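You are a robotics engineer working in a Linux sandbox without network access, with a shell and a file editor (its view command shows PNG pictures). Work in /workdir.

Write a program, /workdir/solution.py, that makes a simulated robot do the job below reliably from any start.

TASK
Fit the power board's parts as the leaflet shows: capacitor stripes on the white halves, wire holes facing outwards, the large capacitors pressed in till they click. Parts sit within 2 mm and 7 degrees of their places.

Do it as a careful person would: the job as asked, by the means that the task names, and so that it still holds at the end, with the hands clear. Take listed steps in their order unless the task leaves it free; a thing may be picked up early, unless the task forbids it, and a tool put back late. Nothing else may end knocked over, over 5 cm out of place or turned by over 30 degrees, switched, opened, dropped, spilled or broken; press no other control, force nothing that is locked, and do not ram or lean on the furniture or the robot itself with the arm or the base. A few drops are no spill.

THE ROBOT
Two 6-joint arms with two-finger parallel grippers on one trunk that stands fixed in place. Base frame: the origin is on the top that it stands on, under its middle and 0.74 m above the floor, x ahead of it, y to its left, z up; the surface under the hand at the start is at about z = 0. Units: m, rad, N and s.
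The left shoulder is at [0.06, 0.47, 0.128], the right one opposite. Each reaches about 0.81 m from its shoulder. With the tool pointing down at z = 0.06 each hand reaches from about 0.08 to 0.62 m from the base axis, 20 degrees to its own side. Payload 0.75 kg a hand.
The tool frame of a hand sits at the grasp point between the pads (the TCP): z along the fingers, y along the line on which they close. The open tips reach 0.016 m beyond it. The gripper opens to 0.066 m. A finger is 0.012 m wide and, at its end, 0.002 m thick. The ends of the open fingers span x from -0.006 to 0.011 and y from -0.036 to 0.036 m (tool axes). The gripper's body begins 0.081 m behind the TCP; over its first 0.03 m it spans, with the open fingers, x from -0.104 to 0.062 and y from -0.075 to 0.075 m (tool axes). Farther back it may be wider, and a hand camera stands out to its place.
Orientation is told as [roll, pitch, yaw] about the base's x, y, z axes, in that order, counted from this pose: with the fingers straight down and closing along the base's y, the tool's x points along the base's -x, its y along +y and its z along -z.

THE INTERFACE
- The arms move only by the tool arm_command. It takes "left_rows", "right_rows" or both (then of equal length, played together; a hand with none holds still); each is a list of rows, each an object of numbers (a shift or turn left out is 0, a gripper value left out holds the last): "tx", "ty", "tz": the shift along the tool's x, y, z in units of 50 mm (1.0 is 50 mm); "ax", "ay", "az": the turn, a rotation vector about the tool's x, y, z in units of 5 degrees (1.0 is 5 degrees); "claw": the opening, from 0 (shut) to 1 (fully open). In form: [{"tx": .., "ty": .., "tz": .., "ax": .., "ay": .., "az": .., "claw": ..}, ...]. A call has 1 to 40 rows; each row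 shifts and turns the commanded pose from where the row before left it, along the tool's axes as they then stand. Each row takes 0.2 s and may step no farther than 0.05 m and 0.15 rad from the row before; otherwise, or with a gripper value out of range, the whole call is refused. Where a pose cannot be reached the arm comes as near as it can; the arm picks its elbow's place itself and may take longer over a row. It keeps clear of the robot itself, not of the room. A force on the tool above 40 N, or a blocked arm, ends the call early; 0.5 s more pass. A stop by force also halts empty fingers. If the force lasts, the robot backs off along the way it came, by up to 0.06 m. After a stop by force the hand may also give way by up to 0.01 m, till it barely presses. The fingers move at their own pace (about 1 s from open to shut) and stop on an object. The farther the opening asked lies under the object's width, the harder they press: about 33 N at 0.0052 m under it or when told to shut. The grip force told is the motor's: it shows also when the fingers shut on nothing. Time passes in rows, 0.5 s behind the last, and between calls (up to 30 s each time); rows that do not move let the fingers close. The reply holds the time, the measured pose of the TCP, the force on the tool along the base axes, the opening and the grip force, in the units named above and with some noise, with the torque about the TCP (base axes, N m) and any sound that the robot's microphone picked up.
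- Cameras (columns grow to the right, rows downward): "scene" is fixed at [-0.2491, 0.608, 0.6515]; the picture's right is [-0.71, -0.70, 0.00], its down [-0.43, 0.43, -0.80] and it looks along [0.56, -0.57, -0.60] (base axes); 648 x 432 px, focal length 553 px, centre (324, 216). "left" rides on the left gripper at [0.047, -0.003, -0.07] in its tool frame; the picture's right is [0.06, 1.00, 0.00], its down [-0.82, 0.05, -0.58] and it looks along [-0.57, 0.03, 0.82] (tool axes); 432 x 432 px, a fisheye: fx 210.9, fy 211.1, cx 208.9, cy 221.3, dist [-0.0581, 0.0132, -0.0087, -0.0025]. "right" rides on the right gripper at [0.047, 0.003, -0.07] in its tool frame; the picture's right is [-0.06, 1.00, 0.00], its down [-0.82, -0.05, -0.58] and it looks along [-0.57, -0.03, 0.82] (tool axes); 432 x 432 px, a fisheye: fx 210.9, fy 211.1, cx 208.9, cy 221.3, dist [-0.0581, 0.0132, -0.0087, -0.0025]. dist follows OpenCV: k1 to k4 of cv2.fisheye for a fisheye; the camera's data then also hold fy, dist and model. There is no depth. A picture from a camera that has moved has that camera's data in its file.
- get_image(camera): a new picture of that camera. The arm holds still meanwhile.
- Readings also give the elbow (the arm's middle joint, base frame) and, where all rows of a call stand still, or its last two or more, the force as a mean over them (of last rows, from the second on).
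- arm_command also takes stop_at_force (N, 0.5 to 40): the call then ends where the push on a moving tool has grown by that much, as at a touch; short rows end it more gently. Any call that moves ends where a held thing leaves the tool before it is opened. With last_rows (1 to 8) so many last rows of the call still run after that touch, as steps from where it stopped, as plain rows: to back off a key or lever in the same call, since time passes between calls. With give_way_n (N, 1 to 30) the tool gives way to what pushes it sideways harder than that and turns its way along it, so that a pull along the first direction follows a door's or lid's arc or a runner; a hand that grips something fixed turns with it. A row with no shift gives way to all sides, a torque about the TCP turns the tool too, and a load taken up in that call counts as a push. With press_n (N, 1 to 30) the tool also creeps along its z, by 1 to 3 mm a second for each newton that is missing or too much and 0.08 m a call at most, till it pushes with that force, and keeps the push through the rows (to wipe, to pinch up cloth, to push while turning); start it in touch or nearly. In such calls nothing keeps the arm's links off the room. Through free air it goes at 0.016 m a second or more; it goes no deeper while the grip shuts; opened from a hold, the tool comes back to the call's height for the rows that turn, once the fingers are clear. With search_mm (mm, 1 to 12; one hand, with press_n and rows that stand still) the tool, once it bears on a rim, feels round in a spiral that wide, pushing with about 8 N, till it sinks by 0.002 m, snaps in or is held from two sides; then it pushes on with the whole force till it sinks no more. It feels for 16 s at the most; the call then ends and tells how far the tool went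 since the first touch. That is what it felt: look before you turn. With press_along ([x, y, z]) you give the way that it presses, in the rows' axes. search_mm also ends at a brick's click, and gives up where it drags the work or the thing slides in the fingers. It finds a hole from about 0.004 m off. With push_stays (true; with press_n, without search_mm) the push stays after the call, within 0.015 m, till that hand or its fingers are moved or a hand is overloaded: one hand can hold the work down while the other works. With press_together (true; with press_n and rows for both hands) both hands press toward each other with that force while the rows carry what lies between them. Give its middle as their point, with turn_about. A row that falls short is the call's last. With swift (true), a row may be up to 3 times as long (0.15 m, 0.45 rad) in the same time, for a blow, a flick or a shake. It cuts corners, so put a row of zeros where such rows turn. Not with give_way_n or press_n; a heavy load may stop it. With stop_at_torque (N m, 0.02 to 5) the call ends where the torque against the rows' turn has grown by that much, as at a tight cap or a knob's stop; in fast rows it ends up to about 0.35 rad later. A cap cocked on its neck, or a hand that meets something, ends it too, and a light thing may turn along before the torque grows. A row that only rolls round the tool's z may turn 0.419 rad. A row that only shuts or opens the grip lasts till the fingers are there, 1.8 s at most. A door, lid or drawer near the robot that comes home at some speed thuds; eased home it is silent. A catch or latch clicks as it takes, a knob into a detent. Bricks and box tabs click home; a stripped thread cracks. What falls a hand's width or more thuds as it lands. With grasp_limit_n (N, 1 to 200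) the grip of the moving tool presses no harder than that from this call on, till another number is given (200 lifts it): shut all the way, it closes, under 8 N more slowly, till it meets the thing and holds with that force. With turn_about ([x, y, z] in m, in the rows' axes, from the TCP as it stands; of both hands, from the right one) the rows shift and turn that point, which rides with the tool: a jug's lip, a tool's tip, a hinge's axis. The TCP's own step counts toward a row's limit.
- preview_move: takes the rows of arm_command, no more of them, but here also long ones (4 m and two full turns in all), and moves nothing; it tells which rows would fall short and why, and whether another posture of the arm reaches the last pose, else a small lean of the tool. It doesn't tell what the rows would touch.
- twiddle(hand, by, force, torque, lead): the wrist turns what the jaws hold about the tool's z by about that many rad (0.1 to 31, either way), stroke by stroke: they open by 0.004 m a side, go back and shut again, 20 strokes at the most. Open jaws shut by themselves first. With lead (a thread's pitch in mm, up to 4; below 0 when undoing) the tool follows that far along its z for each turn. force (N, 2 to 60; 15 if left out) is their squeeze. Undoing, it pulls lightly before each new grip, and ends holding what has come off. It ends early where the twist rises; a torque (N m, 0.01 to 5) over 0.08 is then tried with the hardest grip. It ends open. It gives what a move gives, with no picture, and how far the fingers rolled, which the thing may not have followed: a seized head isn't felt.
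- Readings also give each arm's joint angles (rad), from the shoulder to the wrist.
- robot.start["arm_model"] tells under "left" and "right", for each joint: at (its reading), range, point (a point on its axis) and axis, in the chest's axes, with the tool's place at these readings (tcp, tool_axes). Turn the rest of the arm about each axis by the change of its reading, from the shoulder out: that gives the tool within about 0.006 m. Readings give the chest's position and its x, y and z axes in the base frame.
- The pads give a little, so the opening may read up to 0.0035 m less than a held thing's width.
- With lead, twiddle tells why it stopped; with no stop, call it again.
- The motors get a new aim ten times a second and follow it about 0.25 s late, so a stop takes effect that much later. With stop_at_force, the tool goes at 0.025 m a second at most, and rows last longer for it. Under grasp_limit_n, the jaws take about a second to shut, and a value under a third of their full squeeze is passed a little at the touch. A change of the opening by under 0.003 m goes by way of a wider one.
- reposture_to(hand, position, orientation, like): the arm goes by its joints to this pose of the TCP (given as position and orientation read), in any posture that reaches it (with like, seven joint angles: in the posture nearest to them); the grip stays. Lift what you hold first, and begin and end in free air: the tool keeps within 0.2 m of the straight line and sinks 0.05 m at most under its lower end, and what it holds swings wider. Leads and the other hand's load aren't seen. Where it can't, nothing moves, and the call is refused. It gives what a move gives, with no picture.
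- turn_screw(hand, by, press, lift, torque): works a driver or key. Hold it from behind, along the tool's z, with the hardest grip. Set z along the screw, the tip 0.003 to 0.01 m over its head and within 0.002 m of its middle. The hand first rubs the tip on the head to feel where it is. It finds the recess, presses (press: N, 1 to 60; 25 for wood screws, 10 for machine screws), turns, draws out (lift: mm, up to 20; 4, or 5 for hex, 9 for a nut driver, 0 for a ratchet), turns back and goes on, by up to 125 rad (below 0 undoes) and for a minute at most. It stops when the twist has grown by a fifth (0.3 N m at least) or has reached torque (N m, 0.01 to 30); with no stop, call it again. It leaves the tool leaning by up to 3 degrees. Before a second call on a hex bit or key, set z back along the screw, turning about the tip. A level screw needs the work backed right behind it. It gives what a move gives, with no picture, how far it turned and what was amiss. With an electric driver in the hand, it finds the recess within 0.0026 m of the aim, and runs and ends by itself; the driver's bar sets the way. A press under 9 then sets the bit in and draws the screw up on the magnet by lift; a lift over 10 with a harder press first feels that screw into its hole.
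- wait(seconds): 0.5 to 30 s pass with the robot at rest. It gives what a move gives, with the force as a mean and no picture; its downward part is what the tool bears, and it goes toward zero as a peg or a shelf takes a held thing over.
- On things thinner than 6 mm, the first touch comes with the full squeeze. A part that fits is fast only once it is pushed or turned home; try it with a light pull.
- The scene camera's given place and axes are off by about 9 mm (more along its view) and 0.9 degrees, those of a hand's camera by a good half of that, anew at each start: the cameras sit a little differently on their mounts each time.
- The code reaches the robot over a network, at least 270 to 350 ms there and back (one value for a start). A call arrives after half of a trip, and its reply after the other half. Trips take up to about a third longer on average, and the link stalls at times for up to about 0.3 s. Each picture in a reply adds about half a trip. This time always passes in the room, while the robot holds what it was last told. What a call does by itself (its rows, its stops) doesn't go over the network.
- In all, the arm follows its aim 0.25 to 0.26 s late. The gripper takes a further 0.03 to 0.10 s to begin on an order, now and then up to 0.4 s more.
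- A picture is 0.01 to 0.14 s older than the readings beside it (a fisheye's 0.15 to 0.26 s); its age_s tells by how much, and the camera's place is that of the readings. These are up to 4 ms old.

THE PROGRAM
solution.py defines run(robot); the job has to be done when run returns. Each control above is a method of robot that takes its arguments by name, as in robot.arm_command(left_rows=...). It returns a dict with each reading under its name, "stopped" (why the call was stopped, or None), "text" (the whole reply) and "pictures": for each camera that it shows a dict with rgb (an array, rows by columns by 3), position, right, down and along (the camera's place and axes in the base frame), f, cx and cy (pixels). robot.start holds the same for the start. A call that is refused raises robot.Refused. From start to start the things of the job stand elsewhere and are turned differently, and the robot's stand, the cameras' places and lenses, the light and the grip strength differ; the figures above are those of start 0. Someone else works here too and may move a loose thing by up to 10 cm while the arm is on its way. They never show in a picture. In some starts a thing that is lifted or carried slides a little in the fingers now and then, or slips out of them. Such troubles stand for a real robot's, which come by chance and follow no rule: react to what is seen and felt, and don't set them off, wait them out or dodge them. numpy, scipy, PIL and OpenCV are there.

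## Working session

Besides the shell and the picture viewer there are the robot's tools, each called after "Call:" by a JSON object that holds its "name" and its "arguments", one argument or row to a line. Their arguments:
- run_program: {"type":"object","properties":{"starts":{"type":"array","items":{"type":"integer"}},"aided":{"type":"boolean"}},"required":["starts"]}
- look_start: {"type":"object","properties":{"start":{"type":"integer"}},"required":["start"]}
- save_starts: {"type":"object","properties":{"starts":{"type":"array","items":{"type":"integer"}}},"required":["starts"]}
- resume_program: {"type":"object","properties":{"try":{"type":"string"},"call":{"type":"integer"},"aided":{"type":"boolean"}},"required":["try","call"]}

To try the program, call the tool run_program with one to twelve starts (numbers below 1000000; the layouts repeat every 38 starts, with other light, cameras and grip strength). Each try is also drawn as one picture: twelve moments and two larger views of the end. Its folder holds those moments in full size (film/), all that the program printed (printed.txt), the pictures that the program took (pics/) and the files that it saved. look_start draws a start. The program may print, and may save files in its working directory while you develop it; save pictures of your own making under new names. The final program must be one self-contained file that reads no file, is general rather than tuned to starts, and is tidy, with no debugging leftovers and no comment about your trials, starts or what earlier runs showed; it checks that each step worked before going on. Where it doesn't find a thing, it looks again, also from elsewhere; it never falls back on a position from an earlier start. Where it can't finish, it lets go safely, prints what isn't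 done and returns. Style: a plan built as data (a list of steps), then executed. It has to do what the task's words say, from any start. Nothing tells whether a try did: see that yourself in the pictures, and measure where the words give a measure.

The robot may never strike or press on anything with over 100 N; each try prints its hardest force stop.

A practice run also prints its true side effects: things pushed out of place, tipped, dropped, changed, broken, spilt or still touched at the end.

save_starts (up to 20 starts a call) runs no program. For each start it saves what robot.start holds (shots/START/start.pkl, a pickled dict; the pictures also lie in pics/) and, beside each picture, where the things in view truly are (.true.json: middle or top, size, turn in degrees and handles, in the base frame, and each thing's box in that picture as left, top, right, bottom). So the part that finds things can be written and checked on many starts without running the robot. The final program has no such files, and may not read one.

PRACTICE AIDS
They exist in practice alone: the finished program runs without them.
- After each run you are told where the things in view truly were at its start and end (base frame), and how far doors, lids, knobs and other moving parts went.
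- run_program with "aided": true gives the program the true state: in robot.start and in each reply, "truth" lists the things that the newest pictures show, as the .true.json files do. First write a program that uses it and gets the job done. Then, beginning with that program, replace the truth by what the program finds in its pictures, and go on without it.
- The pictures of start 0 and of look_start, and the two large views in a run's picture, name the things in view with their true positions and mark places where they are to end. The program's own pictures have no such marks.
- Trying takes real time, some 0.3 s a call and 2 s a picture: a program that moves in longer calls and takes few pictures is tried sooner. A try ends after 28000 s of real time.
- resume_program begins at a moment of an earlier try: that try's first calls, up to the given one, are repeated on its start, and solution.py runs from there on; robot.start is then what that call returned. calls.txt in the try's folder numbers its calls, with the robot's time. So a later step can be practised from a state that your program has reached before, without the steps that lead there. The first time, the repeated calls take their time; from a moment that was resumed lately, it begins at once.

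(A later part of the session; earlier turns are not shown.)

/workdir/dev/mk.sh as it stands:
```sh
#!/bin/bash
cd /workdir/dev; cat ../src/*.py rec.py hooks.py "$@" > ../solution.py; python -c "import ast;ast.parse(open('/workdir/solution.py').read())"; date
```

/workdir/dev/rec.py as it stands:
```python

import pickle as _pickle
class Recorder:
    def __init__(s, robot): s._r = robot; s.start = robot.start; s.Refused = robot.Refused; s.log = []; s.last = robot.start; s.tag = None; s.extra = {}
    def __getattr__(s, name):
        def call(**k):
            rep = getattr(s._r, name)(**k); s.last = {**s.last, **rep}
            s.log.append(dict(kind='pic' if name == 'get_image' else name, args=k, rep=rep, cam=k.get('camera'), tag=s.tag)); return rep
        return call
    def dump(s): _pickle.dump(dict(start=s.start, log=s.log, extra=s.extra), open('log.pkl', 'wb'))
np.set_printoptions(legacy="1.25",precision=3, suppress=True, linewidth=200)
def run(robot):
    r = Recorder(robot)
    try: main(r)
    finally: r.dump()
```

Call:
{"name": "run_program", "arguments": {
  "starts": [25,21],
  "aided": true
}}

```text
start 25: the program ran to its end; ended at 1777 s after 737 calls; force stops 0; side effects: none; picture: runs/018_start25/film.png
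truly, at the start (base frame, m): buzzer middle [0.386, 0.016, 0.01], turned 32.0 degrees; film capacitor middle [0.415, 0.079, 0.006], turned 14.0 degrees; screw terminal middle [0.425, 0.135, 0.006], turned -157.0 degrees; screw terminal middle [0.189, 0.184, 0.006], turned 103.0 degrees; choke middle [0.396, -0.058, 0.014], turned -58.0 degrees; small capacitor middle [0.479, 0.001, 0.008], turned -137.0 degrees; small capacitor middle [0.532, 0.342, 0.008], turned 175.0 degrees; power relay middle [0.53, -0.284, 0.016], turned 97.0 degrees; power relay middle [0.167, 0.099, 0.016], turned -146.0 degrees; power relay middle [0.394, 0.393, 0.016], turned 137.0 degrees; transformer middle [0.193, 0.333, 0.019], turned 2.0 degrees; heat sink middle [0.403, -0.25, 0.016], turned 0.0 degrees; large capacitor middle [0.085, 0.202, 0.013], turned 147.0 degrees; large capacitor middle [0.122, -0.051, 0.013], turned 57.0 degrees; clock module middle [0.409, -0.411, 0.017], turned -90.0 degrees; control knob middle [0.351, -0.387, 0.022], turned -90.0 degrees
truly, at the end (base frame, m): buzzer middle [0.147, -0.019, 0.01], turned -54.0 degrees; film capacitor middle [0.261, 0.05, 0.029], turned -90.0 degrees; screw terminal middle [0.223, 0.058, 0.028], turned -90.0 degrees; choke middle [0.271, 0.004, 0.03], turned 94.0 degrees; small capacitor middle [0.277, -0.076, 0.03], turned -175.0 degrees; small capacitor middle [0.275, -0.034, 0.032], turned 0.0 degrees; power relay middle [0.233, -0.096, 0.032], turned -89.0 degrees; power relay middle [0.233, -0.06, 0.032], turned -91.0 degrees; power relay middle [0.233, -0.024, 0.032], turned -90.0 degrees; transformer middle [0.307, 0.048, 0.033], turned -91.0 degrees; heat sink middle [0.317, -0.094, 0.038], turned -90.0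 degrees; large capacitor middle [0.315, -0.006, 0.039], turned -90.0 degrees; large capacitor middle [0.315, -0.049, 0.04], turned -90.0 degrees; power board holder middle [0.275, -0.02, 0.014], turned -90.0 degrees; narrow parts block middle [0.325, -0.215, 0.006], turned -90.0 degrees; spacer middle [0.235, -0.315, 0.025], turned -90.0 degrees
0.9 -0.6] F2
1299     settled [0.2 0.7 0.3] [-0.4  0.8  9.6]  F-2
1302     pushed [0.8 2.1 0.6] [-3.2  1.9  6.6]  F9
1315     searched [0.6 2.5 1. ] [-0.8  0.7  0.2]  F6
1318     pressed [0.6 2.9 0.9] [-1.2  0.7  0.3]  F9
      true [ 3. -1.  1.] -89.0 0
1330 transformer [0.189 0.333 0.023] t15 0.62 l(0,90,h11)
1368     spot 0.54 [ 0.1  0.  -1.1] held 0.63 [4144. 3507.] [0. 1. 0.] [-0.1 -0.4  0. ] sway [-0.1  0.9  0.8]
1376     hover [-0.4  0.2 -0.2] [ 0.7 -1.   9.6] board 9 [-4.1 -0.6 -0.4 -0.5  0.4 -0. ] F6
1383     settled [0.  0.5 0.1] [-0.5 -0.2  7.4]  F-4
1386     pushed [ 0.4 -0.4 -0.1] [0.6 0.2 4.1]  F9
1404     searched [ 0.5 -0.9 -1.3] [0.6 0.2 3. ]  F7
1407     pressed [ 0.8 -1.5 -1.4] [2.  0.1 2.3]  F9
      true [ 3. -1.  0.] -91.0 0
1419 heat sink [ 0.4   -0.247  0.017] t44 0.41 r(0,0,h23)
1469     spot 0.39 [-0.  -0.   0.2] held 0.40 [2370. 2099.] [-0.  0.  0.] [ 0.8 -0.1  0.2] sway [0.2 0.4 1. ]
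1480     hover [ 0.   0.1 -0.2] [1.7 1.3 8.6] board 11 [ 0.6  0.2  0.1 -0.3  0.1 -0.1] F2
1484     settled [ 0.4  0.1 -0. ] [-0.   0.1  8.9]  F-1
1487     pushed [1.  0.9 0.1] [-0.4  0.4  0.6]  F5
1490     pressed [1.5 1.5 0.2] [-1.6  2.1 -0.9]  F10
      true [ 3. -1.  0.] -90.0 0
1503 large capacitor [0.083 0.206 0.011] t90 0.64 l(90,0,h5) r(0,90,h15)
1546     spot 0.70 [ 1.1 -0.1  0.3] held 0.61 [2235. 1758.] [ 9. -0.  0.] [ 0.6 -1.1  0. ] sway [-0.2 -0.5 -0.3]
1588     spot 0.45 [-1.5  0.6 -0.7] held 0.44 [1555. 1204.] [-0. -2.  0.] [-0.4 -0.5 -1.3] sway [-0.2  0.  -0.4]
1600     hover [-0.7  0.1 -0. ] [ 0.5 -1.7  8.5] board 7 [ 2.5 -4.1 -0.3 -0.1 -0.6  5.7] F2
1607     settled [-0.4  0.4 -0.4] [-0.5  0.2  8.6]  F-2
1610     pushed [ 0.1  1.6 -0.3] [-3.2  1.5  5.8]  F8
1618     searched [ 0.3  1.9 -0.4] [-0.4  0.1  0. ]  F8
1621     pressed [ 0.7  2.6 -0.3] [-1.6  0.3 -0.5]  F8
      true [ 3. -1.  0.] -90.0 0
1638 large capacitor [ 0.123 -0.052  0.011] t91 0.64 r(75,0,h5) l(0,90,h25)
1682     spot 0.60 [-1.   0.7  0.1] held 0.50 [2024. 1767.] [-2.  0.  1.] [-0.7  0.3 -0.3] sway [0.  1.4 0.3]
1734     spot 0.59 [-0.1  0.2 -0.1] held 0.61 [1860. 1484.] [-0. -0. -2.] [ 0.9  0.  -0.9] sway [-0.2 -0.1  0. ]
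1748     hover [-0.2  0.8  0.3] [-4.3 -0.8  5.7] board 0 [ 0.  0. -0. -0.  0.  0.] F2
1755     settled [-0.6  0.2  0.1] [-1.6  0.1  5.9]  F4
1758     pushed [-0.5 -0.3 -0.9] [-0.1  1.2  5.5]  F9
1771     searched [-1.1  0.3 -5. ] [-0.2  1.1 -0.7]  F8
1774     pressed [-0.7 -0.3 -5.4] [ 0.6  0.9 -1.4]  F12
      true [ 3. -2.  1.] -90.0 1
cpu 145

start 21: the program ran to its end; ended at 1813 s after 756 calls; force stops 1, the hardest at 47 N; side effects: none; picture: runs/018_start21/film.png
truly, at the start (base frame, m): buzzer middle [0.171, 0.03, 0.01], turned -14.0 degrees; film capacitor middle [0.145, 0.1, 0.006], turned 146.0 degrees; screw terminal middle [0.185, 0.28, 0.006], turned -81.0 degrees; screw terminal middle [0.117, 0.158, 0.006], turned -32.0 degrees; choke middle [0.443, -0.09, 0.014], turned 5.0 degrees; small capacitor middle [0.408, -0.104, 0.008], turned 16.0 degrees; small capacitor middle [0.365, 0.38, 0.008], turned -52.0 degrees; power relay middle [0.397, -0.184, 0.016], turned 133.0 degrees; power relay middle [0.403, 0.0, 0.016], turned -163.0 degrees; power relay middle [0.119, 0.034, 0.016], turned -141.0 degrees; transformer middle [0.504, 0.286, 0.017], turned 1.0 degrees; heat sink middle [0.115, -0.207, 0.007], turned -174.0 degrees; large capacitor middle [0.463, -0.01, 0.013], turned -13.0 degrees; large capacitor middle [0.298, 0.067, 0.02], turned 19.0 degrees; power board holder middle [0.275, -0.07, 0.014], turned -90.0 degrees; wide parts block middle [0.333, 0.207, 0.006], turned -90.0 degrees
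truly, at the end (base frame, m): buzzer middle [0.142, -0.002, 0.01], turned -159.0 degrees; film capacitor middle [0.254, 0.002, 0.029], turned -89.0 degrees; screw terminal middle [0.216, 0.01, 0.028], turned -88.0 degrees; screw terminal middle [0.168, -0.016, 0.006], turned 153.0 degrees; choke middle [0.228, -0.046, 0.032], turned 178.0 degrees; small capacitor middle [0.271, -0.134, 0.03], turned 163.0 degrees; small capacitor middle [0.277, -0.087, 0.03], turned -1.0 degrees; power relay middle [0.228, -0.144, 0.032], turned -89.0 degrees; power relay middle [0.242, -0.11, 0.038], turned -89.0 degrees; power relay middle [0.175, -0.047, 0.016], turned 115.0 degrees; transformer middle [0.312, -0.011, 0.039], turned -88.0 degrees; heat sink middle [0.17, 0.024, 0.007], turned -29.0 degrees; large capacitor middle [0.087, -0.037, 0.013], turned 36.0 degrees; large capacitor middle [0.289, -0.044, 0.035], turned -96.0 degrees; power board holder middle [0.269, -0.067, 0.014], turned -89.0 degrees; wide parts block middle [0.333, 0.207, 0.006], turned -90.0 degrees
[-0.6  0.9  9.1]  F0
1291     pushed [ 1.   0.9 -0.4] [-2.3  3.1  5.4]  stops so far: 1, the hardest at 47 N F10
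1307     searched [0.6 0.7 0.2] [-1.4 -4.5 -0.4]  stops so far: 1, the hardest at 47 N F7
1310     pressed [0.9 0.8 0.1] [-1.6 -4.3 -0.6]  stops so far: 1, the hardest at 47 N F9
      true [-7. -1.  1.] -89.0 0
1321 transformer [0.509 0.288 0.019] t0 0.68 l(0,90,h11)
1368     spot 0.59 [-0.2 -0.2  0.3] held 0.58 [3967. 3081.] [-1.  0.  0.] [ 0.2 -1.  -0.4] sway [-0.9 -0.2  0.7]
1377     hover [ 1.3 -1.1  0.6] [1.6 6.4 5.6] board 8 [ -4.8  -3.2  -0.1   6.1  -4.9 -11.5] F6
1384     settled [-0.8 -3.1  0.4] [5.2 4.2 6.1]  F6
1386     pushed [-0.7 -3.3  0.5] [5.4 4.3 6.2]  stops so far: 1, the hardest at 47 N F8
1405     searched [-0.5 -3.1  2.2] [6.8 3.3 5.3]  stops so far: 1, the hardest at 47 N F8
1408     pressed [ 0.1 -4.2  2.3] [9.8 4.8 5.1]  stops so far: 1, the hardest at 47 N F8
      true [  2. -12.   6.] -88.0 0
1421 heat sink [ 0.115 -0.2    0.006] t91 0.52 r(90,0,h5) l(30,90,h14)
1462     spot 0.43 [ 1.5  0.6 -0.6] held 0.42 [1949. 1704.] [1. 2. 2.] [ 0.9 -4.5  0.5] sway [-1.1 -0.5 -2.1]
1510     spot 0.48 [1.6 1.2 2.2] held 0.43 [2516. 2472.] [ 79.   5. 155.] [0.8 0.2 0.1] sway [-0.9  0.7  1.2]
1566     spot 0.32 [ 0.7 -0.6 -1.7] held 0.45 [2357. 2174.] [180.   0.   1.] [-0.3 -1.5  2.2] sway [-2.1 -1.6 -2.5]
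1613     spot 0.41 [1.3 2.1 2.3] held 0.43 [2448. 2385.] [ 80.   5. 154.] [0.8 0.7 0.7] sway [-0.7  0.7  1.2]
1665     spot 0.32 [ 0.8  0.2 -2.2] held 0.47 [2331. 2052.] [179.   0.   0.] [0.2 0.5 0.9] sway [-1.3 -1.  -2. ]
      true [-161.  142.   89.] 42.0 130
1674 large capacitor [0.3   0.069 0.02 ] t44 0.62 r(15,150,h35)
1718     spot 0.65 [-0.9  0.8  0.6] held 0.56 [1943. 1695.] [ 1.  0. -2.] [-0.4  0.9  0.1] sway [ 0.1  1.3 -0.6]
1727     hover [-0.5  0.  -0.5] [-0.5 -1.1  8. ] board 18 [ 0.3  0.2  1.2 -3.7 -6.5 -0.2] F2
1734     settled [ 0.1 -0.   0.2] [ 0.7 -0.4  9.3]  F-2
1736     pushed [ 0.8  1.  -0.4] [-2.5  2.3  4.6]  stops so far: 1, the hardest at 47 N F7
1755     searched [ 1.   0.4 -2. ] [-3.8 -1.   4.7]  stops so far: 1, the hardest at 47 N F8
1758     pressed [ 1.1  1.3 -2.5] [-6.1 -0.3  4.1]  stops so far: 1, the hardest at 47 N F9
      true [-28.   9.  -4.] -96.0 90
1769 large capacitor [ 0.466 -0.01   0.01 ] t90 0.53 r(45,0,h15)
1801     spot 0.51 [-0.6 -1.2  0.5] held 0.54 [1747. 1603.] [-0. -1.  0.] [ 1.   0.5 -0.1] sway [ 0.2  0.6 -0.2]
1810 TROUBLE large capacitor no clear way for the right arm
cpu 128
```

```bash
cd /workdir
sed 's/stops so far.*N F/F/' runs/018_start25/printed.txt | head -75 | cut -c1-170
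```

```text
 172 survey 14 cpu 57
 209 film capacitor [0.414 0.077 0.004] t90 0.68 l(90,0,h5) r(0,90,h14)
 246     spot 0.78 [-0.4 -0.2 -0.1] held 0.68 [1319. 1319.] [-1.  2. -1.] [0.2 1.6 0.1] sway [-0.6 -0.6 -0.6]
 301     spot 0.73 [-1.4  0.2 -1.3] held 0.48 [1008. 1002.] [0. 1. 0.] [-0.1 -0.8 -0.4] sway [0.  0.9 0.1]
 317     hover [ 0.1  0.  -0.1] [0.4 1.2 9.9] board 20 [-0.  -0.   0.   0.1  0.1 -0.4] F2
 324     settled [-0.3 -0.1  0.4] [-0.2  0.6  9.9]  F-3
 327     pushed [-0.5 -0.8  0.3] [ 0.6  0.2 -0.3]  F5
 330     pressed [-0.8 -1.5  0.4] [ 1.7  0.1 -1.4]  F9
      true [ 3. -1.  1.] -90.0 0
 349 buzzer [0.383 0.017 0.013] t1 0.48 r(0,90,h9)
 394     spot 0.75 [ 0.3 -0.  -0.4] held 0.49 [656. 629.] [  0.  -5. 159.] [-0.7 -0.4  0. ] sway [-1.4 -2.6 -2.5]
 437     spot 0.51 [-1.   2.4 -3.7] held 0.64 [649. 649.] [   3.   -2. -179.] [1.5 0.2 3.1] sway [-0.3  0.9  0.1]
 505     spot 0.55 [-2.  -2.5  0.4] held 0.46 [566. 566.] [ -2.  -3. -29.] [-1.3  0.4  3.6] sway [0.  0.4 0.1]
 563     spot 0.42 [-0.1  2.9 -2.6] held 0.73 [693. 693.] [-0. -1.  0.] [ 2.5 -0.4  3.8] sway [-0.5  1.3 -1. ]
 563 TROUBLE buzzer no route
 575 screw terminal [0.183 0.185 0.006] t90 0.56 l(90,0,h5) r(0,90,h12)
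 614     spot 0.46 [ 0.5 -0.1  0.6] held 0.37 [887. 875.] [1. 0. 0.] [-0.4 -0.7  0.8] sway [-1.6  3.7 -3.8]
 666     spot 0.50 [-0.7 -4.   4.1] held 0.39 [935. 753.] [ 1. -2.  1.] [-1.6 -0.   3.9] sway [ 0.3 -1.1  0.6]
 678     hover [-0.3  0.1  0.1] [ 0.2 -0.3  9.6] board 18 [ 0.1  0.1  0.   0.1  0.1 -0.7] F5
 680     settled [-0.1  0.2 -0. ] [-0.2  0.2  7.9]  F2
 683     pushed [-0.   0.6  0.1] [-1.  -0.1  3.9]  F8
 702     searched [-0.4  0.1  0.6] [-2.   0.5  3.4]  F8
 704     pressed [-0.2  0.6  0.7] [-2.7  0.4  2.4]  F10
      true [ 3. -1.  1.] -90.0 0
 715 screw terminal [0.423 0.134 0.006] t90 0.54 l(90,0,h8) r(0,90,h12)
 715 TROUBLE screw terminal no clear way for the right arm
 729 choke [ 0.394 -0.058  0.016] t1 0.57 r(0,120,h11)
 767     spot 0.57 [-0.2  0.5  0.6] held 0.50 [1031. 1031.] [ -1.  -2. 178.] [-0.4 -0.8  0.8] sway [0.4 1.  0.3]
 776     hover [-0.   0.2  0. ] [0.2 0.2 8. ] board 23 [ 0.  -0.1  0.   0.2 -0.   0. ] F1
 776     settled [0.  0.2 0.1] [-0.   0.1  8. ]  F1
 779     pushed [-0.2 -0.1 -0.3] [ 1.1 -0.3  4.2]  F6
 793     searched [ 0.   1.2 -2.5] [ 0.7 -0.1 -0.8]  F8
 796     pressed [-0.1  0.7 -2.4] [ 0.8 -0.  -1.2]  F9
      true [ 3. -1.  0.] 94.0 0
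 811 small capacitor [0.529 0.34  0.007] t90 0.50 l(90,0,h5) r(0,90,h20)
 851     spot 0.48 [-0.1  0.1 -1.8] held 0.39 [731. 556.] [-15.   1.  -0.] [ 0.5  0.6 -0.9] sway [-0.4 -0.9  0.5]
 896     spot 0.61 [-0.1 -0.1 -0.9] held 0.48 [965. 825.] [ 1. -0. -3.] [0.1 0.3 0.4] sway [-0.6  0.2 -0.9]
 903     hover [-0.1  0.  -0.3] [-0.9 -1.8  8.7] board 19 [-0.2 -0.   0.   0.1 -0.1 -0.1] F2
 910     settled [ 0.6 -0.2  0.3] [-0.2  0.2  8.8]  F-2
 913     pushed [ 1.3 -0.5  0. ] [-0.3  0.3 -0.4]  F3
 916     pressed [ 2.1 -0.9 -0.2] [ 0.7  1.7 -1.9]  F8
      true [ 3. -1.  1.] -1.0 0
 928 small capacitor [ 0.478 -0.     0.007] t90 0.56 l(105,0,h4) r(0,90,h20)
 974     spot 0.60 [ 1.7 -1.1 -1.5] held 0.36 [617. 465.] [-4. -1.  0.] [ 1.   0.8 -2.1] sway [ 0.7 -0.9  1.2]
1017     spot 0.60 [-1.  -0.3  1. ] held 0.41 [777. 689.] [-0.  0. -2.] [-0.  -2.  -0.5] sway [-0.2  0.7 -0.5]
1024     hover [ 0.3 -0.3  0.1] [2.2 2.2 9.1] board 17 [ 0.1 -0.   0.  -0.1 -0.   0.2] F1
1030     settled [-0.4  0.6 -0.2] [-0.6 -0.3  9.6]  F-2
1033     pushed [-1.4  1.2 -0.3] [-1.8 -2.1  5.5]  F8
1047     searched [-1.1  1.4 -0.5] [  1.4 -12.    5.3]  F8
1050     pressed [-2.   2.  -0.7] [ -0.9 -14.6   3.9]  F10
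      true [ 5. -7. -1.] -175.0 90
1062 power relay [0.391 0.393 0.018] t0 0.65 l(0,0,h12)
1106     spot 0.61 [0.1 0.  0.2] held 0.66 [1128.  866.] [ 0.  1. -0.] [-0.8  0.6  1. ] sway [-0.  -0.1  0.3]
1117     hover [ 0.2  0.3 -0.2] [-1.6  1.6 11. ] board 23 [ 0.1 -0.1  0.   0.2  0.  -0.1] F2
1124     settled [-0.3 -0.1 -0.4] [-0.  -0.   9.1]  F-1
1127     pushed [ 0.2 -1.4 -0.3] [2.7 1.2 5.8]  F8
1136     searched [ 0.3 -1.6 -0.4] [-0.4  0.6  0.3]  F7
1139     pressed [ 0.4 -2.2 -0.3] [0.5 0.8 0.1]  F10
      true [ 3. -1.  1.] -90.0 0
1149 power relay [0.164 0.1   0.019] t0 0.73 l(0,0,h12)
1188     spot 0.79 [-0.4  0.   0.4] held 0.66 [1160. 1051.] [ 1. -0. -1.] [ 0.  -0.2  0.2] sway [0.  0.3 0.5]
1203     hover [-0.1 -0.1  0.1] [-0.4 -1.6  9.1] board 8 [-0.1  0.1  0.   0.   0.3  0.2] F2
1210     settled [ 0.9  0.  -0. ] [ 0.5 -1.2  9.4]  F5
1213     pushed [ 1.1 -0.3 -0.5] [ 1.5 -0.6  9.3]  F7
1226     searched [ 0.9 -0.6 -0.4] [0.  1.3 3.2]  F7
1228     pressed [ 1.2 -1.3 -0.6] [0.5 1.7 2.7]  F9
      true [ 3. -1.  1.] -91.0 0
1241 power relay [ 0.526 -0.283  0.018] t0 0.73 r(0,90,h12)
1285     spot 0.62 [ 0.   0.1 -0.5] held 0.55 [1050.  820.] [-1.  1.  1.] [-0.5 -1.1 -0.5] sway [ 0.  -0.1  0.3]
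1292     hover [-0.6 -0.1  0.3] [ 2.  -2.1  6.9] board 11 [ 0.5  0.2  0.3  0.2  0.9 -0.6] F2
1299     settled [0.2 0.7 0.3] [-0.4  0.8  9.6]  F-2
1302     pushed [0.8 2.1 0.6] [-3.2  1.9  6.6]  F9
1315     searched [0.6 2.5 1. ] [-0.8  0.7  0.2]  F6
1318     pressed [0.6 2.9 0.9] [-1.2  0.7  0.3]  F9
      true [ 3. -1.  1.] -89.0 0
```

```bash
cd /workdir; sed 's/stops so far.*N F/F/' runs/018_start21/printed.txt | head -88 | cut -c1-170
```

```text
 175 survey 14 cpu 42
 212 film capacitor [0.151 0.106 0.004] t91 0.71 l(90,0,h5) r(0,90,h14)
 251     spot 0.85 [-0.5 -0.2 -0.1] held 0.63 [1447. 1442.] [-1.  0. -1.] [-0.6  0.4 -1. ] sway [-1.6  1.4 -0.7]
 300     spot 0.76 [ 2.3 -2.8  1.3] held 0.60 [1306. 1303.] [ -2.   0. 179.] [-0.9  0.2  1.6] sway [-0.1  1.4 -0.6]
 312     hover [-0.5 -0.1 -0. ] [ 1.8 -1.   7.3] board 23 [ 0.   0.1  0.1  0.  -0.3 -0.2] F2
 319     settled [ 0.1  0.3 -0.1] [-0.2 -0.5  8.8]  F-1
 321     pushed [ 0.6  1.3 -0.4] [-1.7  0.7  4.7]  F7
 329     searched [ 1.4  2.5 -0.2] [-0.7 -0.3 -0.9]  the right tool went since the first touch: [-0.0015, -0.0016, -0.0056] F4
 331     pressed [ 1.9  3.6 -0.4] [-2.1  0.3 -1.1]  F23
      true [-3. -3.  1.] -91.0 0
 345 buzzer [0.174 0.034 0.013] t1 0.52 r(0,90,h9)
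 394     spot 0.29 [-10.4  -0.8   0.3] held 0.48 [705. 699.] [108.  46. 116.] [-10.6   0.1   2.8] sway [-1.  -1.3  1. ]
 394 TROUBLE buzzer no route
 405 screw terminal [0.187 0.283 0.005] t89 0.74 l(90,0,h5) r(0,90,h12)
 452     spot 0.81 [0.1 0.1 0.3] held 0.49 [1194.  902.] [ 0.  0. -0.] [-0.3  0.9 -0.8] sway [-1.4  2.9 -1.8]
 506     spot 0.45 [ 2.7 -3.4  2.5] held 0.58 [1275. 1047.] [-0. -2.  2.] [-2.5 -1.3  1.5] sway [-0.4  0.4 -1.2]
 521     hover [ 0.2  0.  -0.3] [-0.4  0.6  9. ] board 18 [ 0.1  0.1  0.1 -0.1 -0.4 -0.3] F1
 528     settled [-0.1  0.4 -0.1] [-1.3 -1.   8.4]  F0
 531     pushed [ 0.4  1.8 -0.2] [-4.6  0.2  5.4]  F8
 540     searched [ 0.2  1.8 -0. ] [-0.6 -0.6 -0.4]  F8
 543     pressed [ 0.5  2.5 -0.2] [-1.4 -0.3 -0.9]  F8
      true [-3. -3.  1.] -88.0 0
 556 screw terminal [0.119 0.159 0.005] t89 0.66 l(90,0,h5) r(0,90,h12)
 591     spot 0.83 [-0.   0.2 -0.1] held 0.49 [1162.  934.] [ 0.  1. -0.] [-0.1 -1.3 -1.3] sway [-1.5  2.8 -1.8]
 635     spot 0.45 [ 1.4 -2.8  2.4] held 0.55 [1121. 1010.] [ 1. -1.  2.] [-1.9 -0.7 -0.5] sway [-0.3 -0.2 -1.4]
 651     hover [ 0.  -0.3 -0.2] [-0.1  1.3  8.5] board 20 [ 0.2  0.1  0.  -0.1 -0.4 -0.5] F2
 655     settled [0.1 0.3 0.3] [-0.3  0.3  8.4]  F-1
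 658     pushed [ 0.8  1.7 -0. ] [-3.9  2.4  6.1]  F9
 676     searched [0.5 3.  0.1] [-7.  -0.   5.2]  F7
 679     pressed [ 0.7  3.8 -0.3] [-8.1  0.1  5.3]  F9
      true [-2.  2.  4.] -90.0 18
 689 choke [ 0.444 -0.088  0.016] t0 0.41 r(0,120,h11)
 731     spot 0.45 [ 0.7 -0.  -0.7] held 0.48 [1009. 1006.] [ -3.  -4. -64.] [ 0.1 -0.1  0.5] sway [-0.1  0.7 -1.9]
 740     hover [0.1 0.1 0. ] [0.3 0.7 8.6] board 22 [ 0.2  0.1  0.  -0.5 -0.1 -0.3] F2
 746     settled [ 0.   0.4 -0.3] [0.2 0.2 8.5]  F-2
 749     pushed [ 0.5  1.3 -0.5] [-1.2  1.5  4.7]  F8
 767     searched [ 0.5  1.7 -0.3] [-3.  -2.5  4.6]  F7
 770     pressed [ 1.1  2.7 -0.4] [-6.2 -0.7  3.5]  F9
      true [ -7. -15.   2.] -9.0 90
 781 small capacitor [0.372 0.384 0.008] t90 0.54 l(90,0,h5) r(0,90,h20)
 830     spot 0.64 [ 0.   0.1 -0.5] held 0.17 [355. 156.] [-1. -1. -1.] [-0.5 -0.7  0.3] sway [-1.3 -0.6  0.4]
 868     spot 0.43 [1.3 0.2 0.9] held 0.46 [841. 714.] [ 1. -3. -0.] [-0.1  0.3 -0.2] sway [-0.   1.3 -0.8]
 874     hover [ 0.   0.6 -0.1] [-2.5 -0.3  8.2] board 19 [-0.1  0.   0.1  0.1  0.  -0.1] F2
 879     settled [ 0.2 -0.2  0.2] [ 0.2 -0.   9.1]  F-1
 882     pushed [ 1.6 -1.  -0.1] [3.2 3.5 4.8]  F8
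 900     searched [ 1.4 -1.1 -0.5] [1.7 5.2 4.6]  F8
 903     pressed [ 2.5 -2.  -0.8] [4.7 8.7 3.4]  F9
      true [ 2. -9. -1.] -2.0 90
 912 small capacitor [ 0.41  -0.105  0.007] t90 0.52 l(120,0,h4) r(0,90,h20)
 952     spot 0.61 [ 0.7 -0.5 -1.6] held 0.49 [909. 781.] [-4.  2. -2.] [ 1.5  2.8 -2.8] sway [-0.  -0.3  2.2]
1004     spot 0.40 [-0.4 -0.9 -1.8] held 0.51 [1133.  902.] [ 0. -1.  1.] [-0.4 -0.2  3.1] sway [ 0.2  2.3 -0. ]
1019     hover [ 0.  -0.2  0.3] [ 0.6  1.2 10.7] board 21 [ 0.  -0.1  1.2  5.1 -2.6 -0.2] F2
1026     settled [-0.4 -0.2  0.2] [0.1 0.3 7.8]  F2
1029     pushed [-1.   0.4 -0. ] [-1.6 -1.9  5.3]  F8
1047     searched [-0.9  0.6 -0.4] [-0.5 -3.7  5.4]  F8
1050     pressed [-1.8  1.5 -0.9] [-6.1 -4.9  3.2]  F11
      true [ -6. -17.  -1.] 163.0 90
1060 power relay [0.122 0.038 0.018] t1 0.64 l(0,0,h12)
1112     spot 0.76 [-0.4  0.2 -0.1] held 0.43 [668. 387.] [ 0.  0. -0.] [-0.1  3.8 -0.3] sway [-1.3  1.3 -0.9]
1120 TROUBLE power relay the power relay is no longer where it was
1132 power relay [0.405 0.002 0.018] t0 0.59 r(0,90,h12)
1183     spot 0.54 [ 1.3  0.1 -0.3] held 0.63 [1321.  999.] [0. 1. 1.] [-1.4 -1.6  0.9] sway [ 0.   0.9 -0.3]
1190     hover [-0.  -0.2  0.4] [-0.6 -0.7  8.2] board 15 [-0.1  0.   1.1 -2.1 -5.2  0.4] F2
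1197     settled [ 0.4 -0.3  0.3] [0.1 0.5 8.9]  F-2
1200     pushed [1.  1.  0.3] [-2.9  2.2  5.9]  F9
1215     searched [ 1.3  1.4 -0.3] [3.7 8.5 5.8]  F8
1218     pressed [ 1.9  2.6 -0.4] [ 0.3 10.4  4.8]  F10
      true [ 7. -3.  7.] -89.0 0
1227 power relay [ 0.399 -0.182  0.019] t0 0.56 r(0,0,h12)
1267     spot 0.71 [-2.  -0.6  0.9] held 0.54 [1060.  682.] [ 0. -2. -0.] [-1.4 -0.1  2.3] sway [-0.   0.8 -0.6]
1281     hover [-0.  -0.2 -0.2] [-0.7 -0.6  8.7] board 0 [-0. -0.  0.  0. -0. -0.] F2
1288     settled [ 0.5  0.6 -0.3] [-0.6  0.9  9.1]  F0
1291     pushed [ 1.   0.9 -0.4] [-2.3  3.1  5.4]  F10
1307     searched [0.6 0.7 0.2] [-1.4 -4.5 -0.4]  F7
1310     pressed [0.9 0.8 0.1] [-1.6 -4.3 -0.6]  F9
      true [-7. -1.  1.] -89.0 0
1321 transformer [0.509 0.288 0.019] t0 0.68 l(0,90,h11)
1368     spot 0.59 [-0.2 -0.2  0.3] held 0.58 [3967. 3081.] [-1.  0.  0.] [ 0.2 -1.  -0.4] sway [-0.9 -0.2  0.7]
1377     hover [ 1.3 -1.1  0.6] [1.6 6.4 5.6] board 8 [ -4.8  -3.2  -0.1   6.1  -4.9 -11.5] F6
1384     settled [-0.8 -3.1  0.4] [5.2 4.2 6.1]  F6
1386     pushed [-0.7 -3.3  0.5] [5.4 4.3 6.2]  F8
1405     searched [-0.5 -3.1  2.2] [6.8 3.3 5.3]  F8
1408     pressed [ 0.1 -4.2  2.3] [9.8 4.8 5.1]  F8
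      true [  2. -12.   6.] -88.0 0
1421 heat sink [ 0.115 -0.2    0.006] t91 0.52 r(90,0,h5) l(30,90,h14)
1462     spot 0.43 [ 1.5  0.6 -0.6] held 0.42 [1949. 1704.] [1. 2. 2.] [ 0.9 -4.5  0.5] sway [-1.1 -0.5 -2.1]
1510     spot 0.48 [1.6 1.2 2.2] held 0.43 [2516. 2472.] [ 79.   5. 155.] [0.8 0.2 0.1] sway [-0.9  0.7  1.2]
1566     spot 0.32 [ 0.7 -0.6 -1.7] held 0.45 [2357. 2174.] [180.   0.   1.] [-0.3 -1.5  2.2] sway [-2.1 -1.6 -2.5]
```

```bash
cd /workdir; wc -l src/*.py dev/*.py; ls runs | tail -20
```

```text
    98 src/10_geometry.py
    90 src/15_solids.py
    88 src/20_view.py
   119 src/30_kinematics.py
   142 src/35_arm.py
    50 src/37_travel.py
   184 src/40_board.py
   221 src/45_models.py
    50 src/46_kinds.py
   270 src/47_fit.py
   173 src/50_survey.py
   104 src/60_cell.py
   153 src/62_bench.py
   173 src/65_grasps.py
   157 src/70_handling.py
    32 src/75_fitting.py
    48 dev/base.py
    26 dev/cam.py
    20 dev/cols.py
    32 dev/d1.py
    70 dev/dims.py
    12 dev/dry.py
    21 dev/e1.py
    37 dev/e2.py
    45 dev/e3.py
    38 dev/e4.py
    86 dev/e5.py
    50 dev/e6.py
    49 dev/e7.py
    48 dev/e8.py
    54 dev/e9.py
    14 dev/f1.py
    43 dev/f2.py
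    10 dev/g0.py
    21 dev/g1.py
    24 dev/g2.py
     9 dev/g3.py
    13 dev/g4.py
    12 dev/g5.py
    10 dev/g6.py
    22 dev/hooks.py
    34 dev/j1.py
    28 dev/kin.py
    79 dev/lib.py
    23 dev/pre.py
    15 dev/rec.py
    19 dev/s1.py
    20 dev/s2.py
    18 dev/s3.py
     7 dev/s4.py
     6 dev/s5.py
    14 dev/t.py
    15 dev/t1.py
    13 dev/t2.py
    10 dev/t3.py
    46 dev/t4.py
    27 dev/t5.py
    42 dev/t6.py
    25 dev/t7.py
     7 dev/t8.py
    13 dev/t9.py
     7 dev/u1.py
     5 dev/u2.py
    19 dev/u3.py
     6 dev/v1.py
    22 dev/v2.py
     9 dev/v3.py
     7 dev/v4.py
    18 dev/v5.py
    11 dev/v6.py
     7 dev/v7.py
    11 dev/v8.py
    50 dev/xh.py
  3551 total
014_start4
014_start5
014_start6
014_start9
015_start29
015_start4
015_start5
015_start6
016_start11
016_start21
016_start22
016_start23
016_start25
016_start36
016_start4
016_start7
017_start21
017_start25
018_start21
018_start25
```

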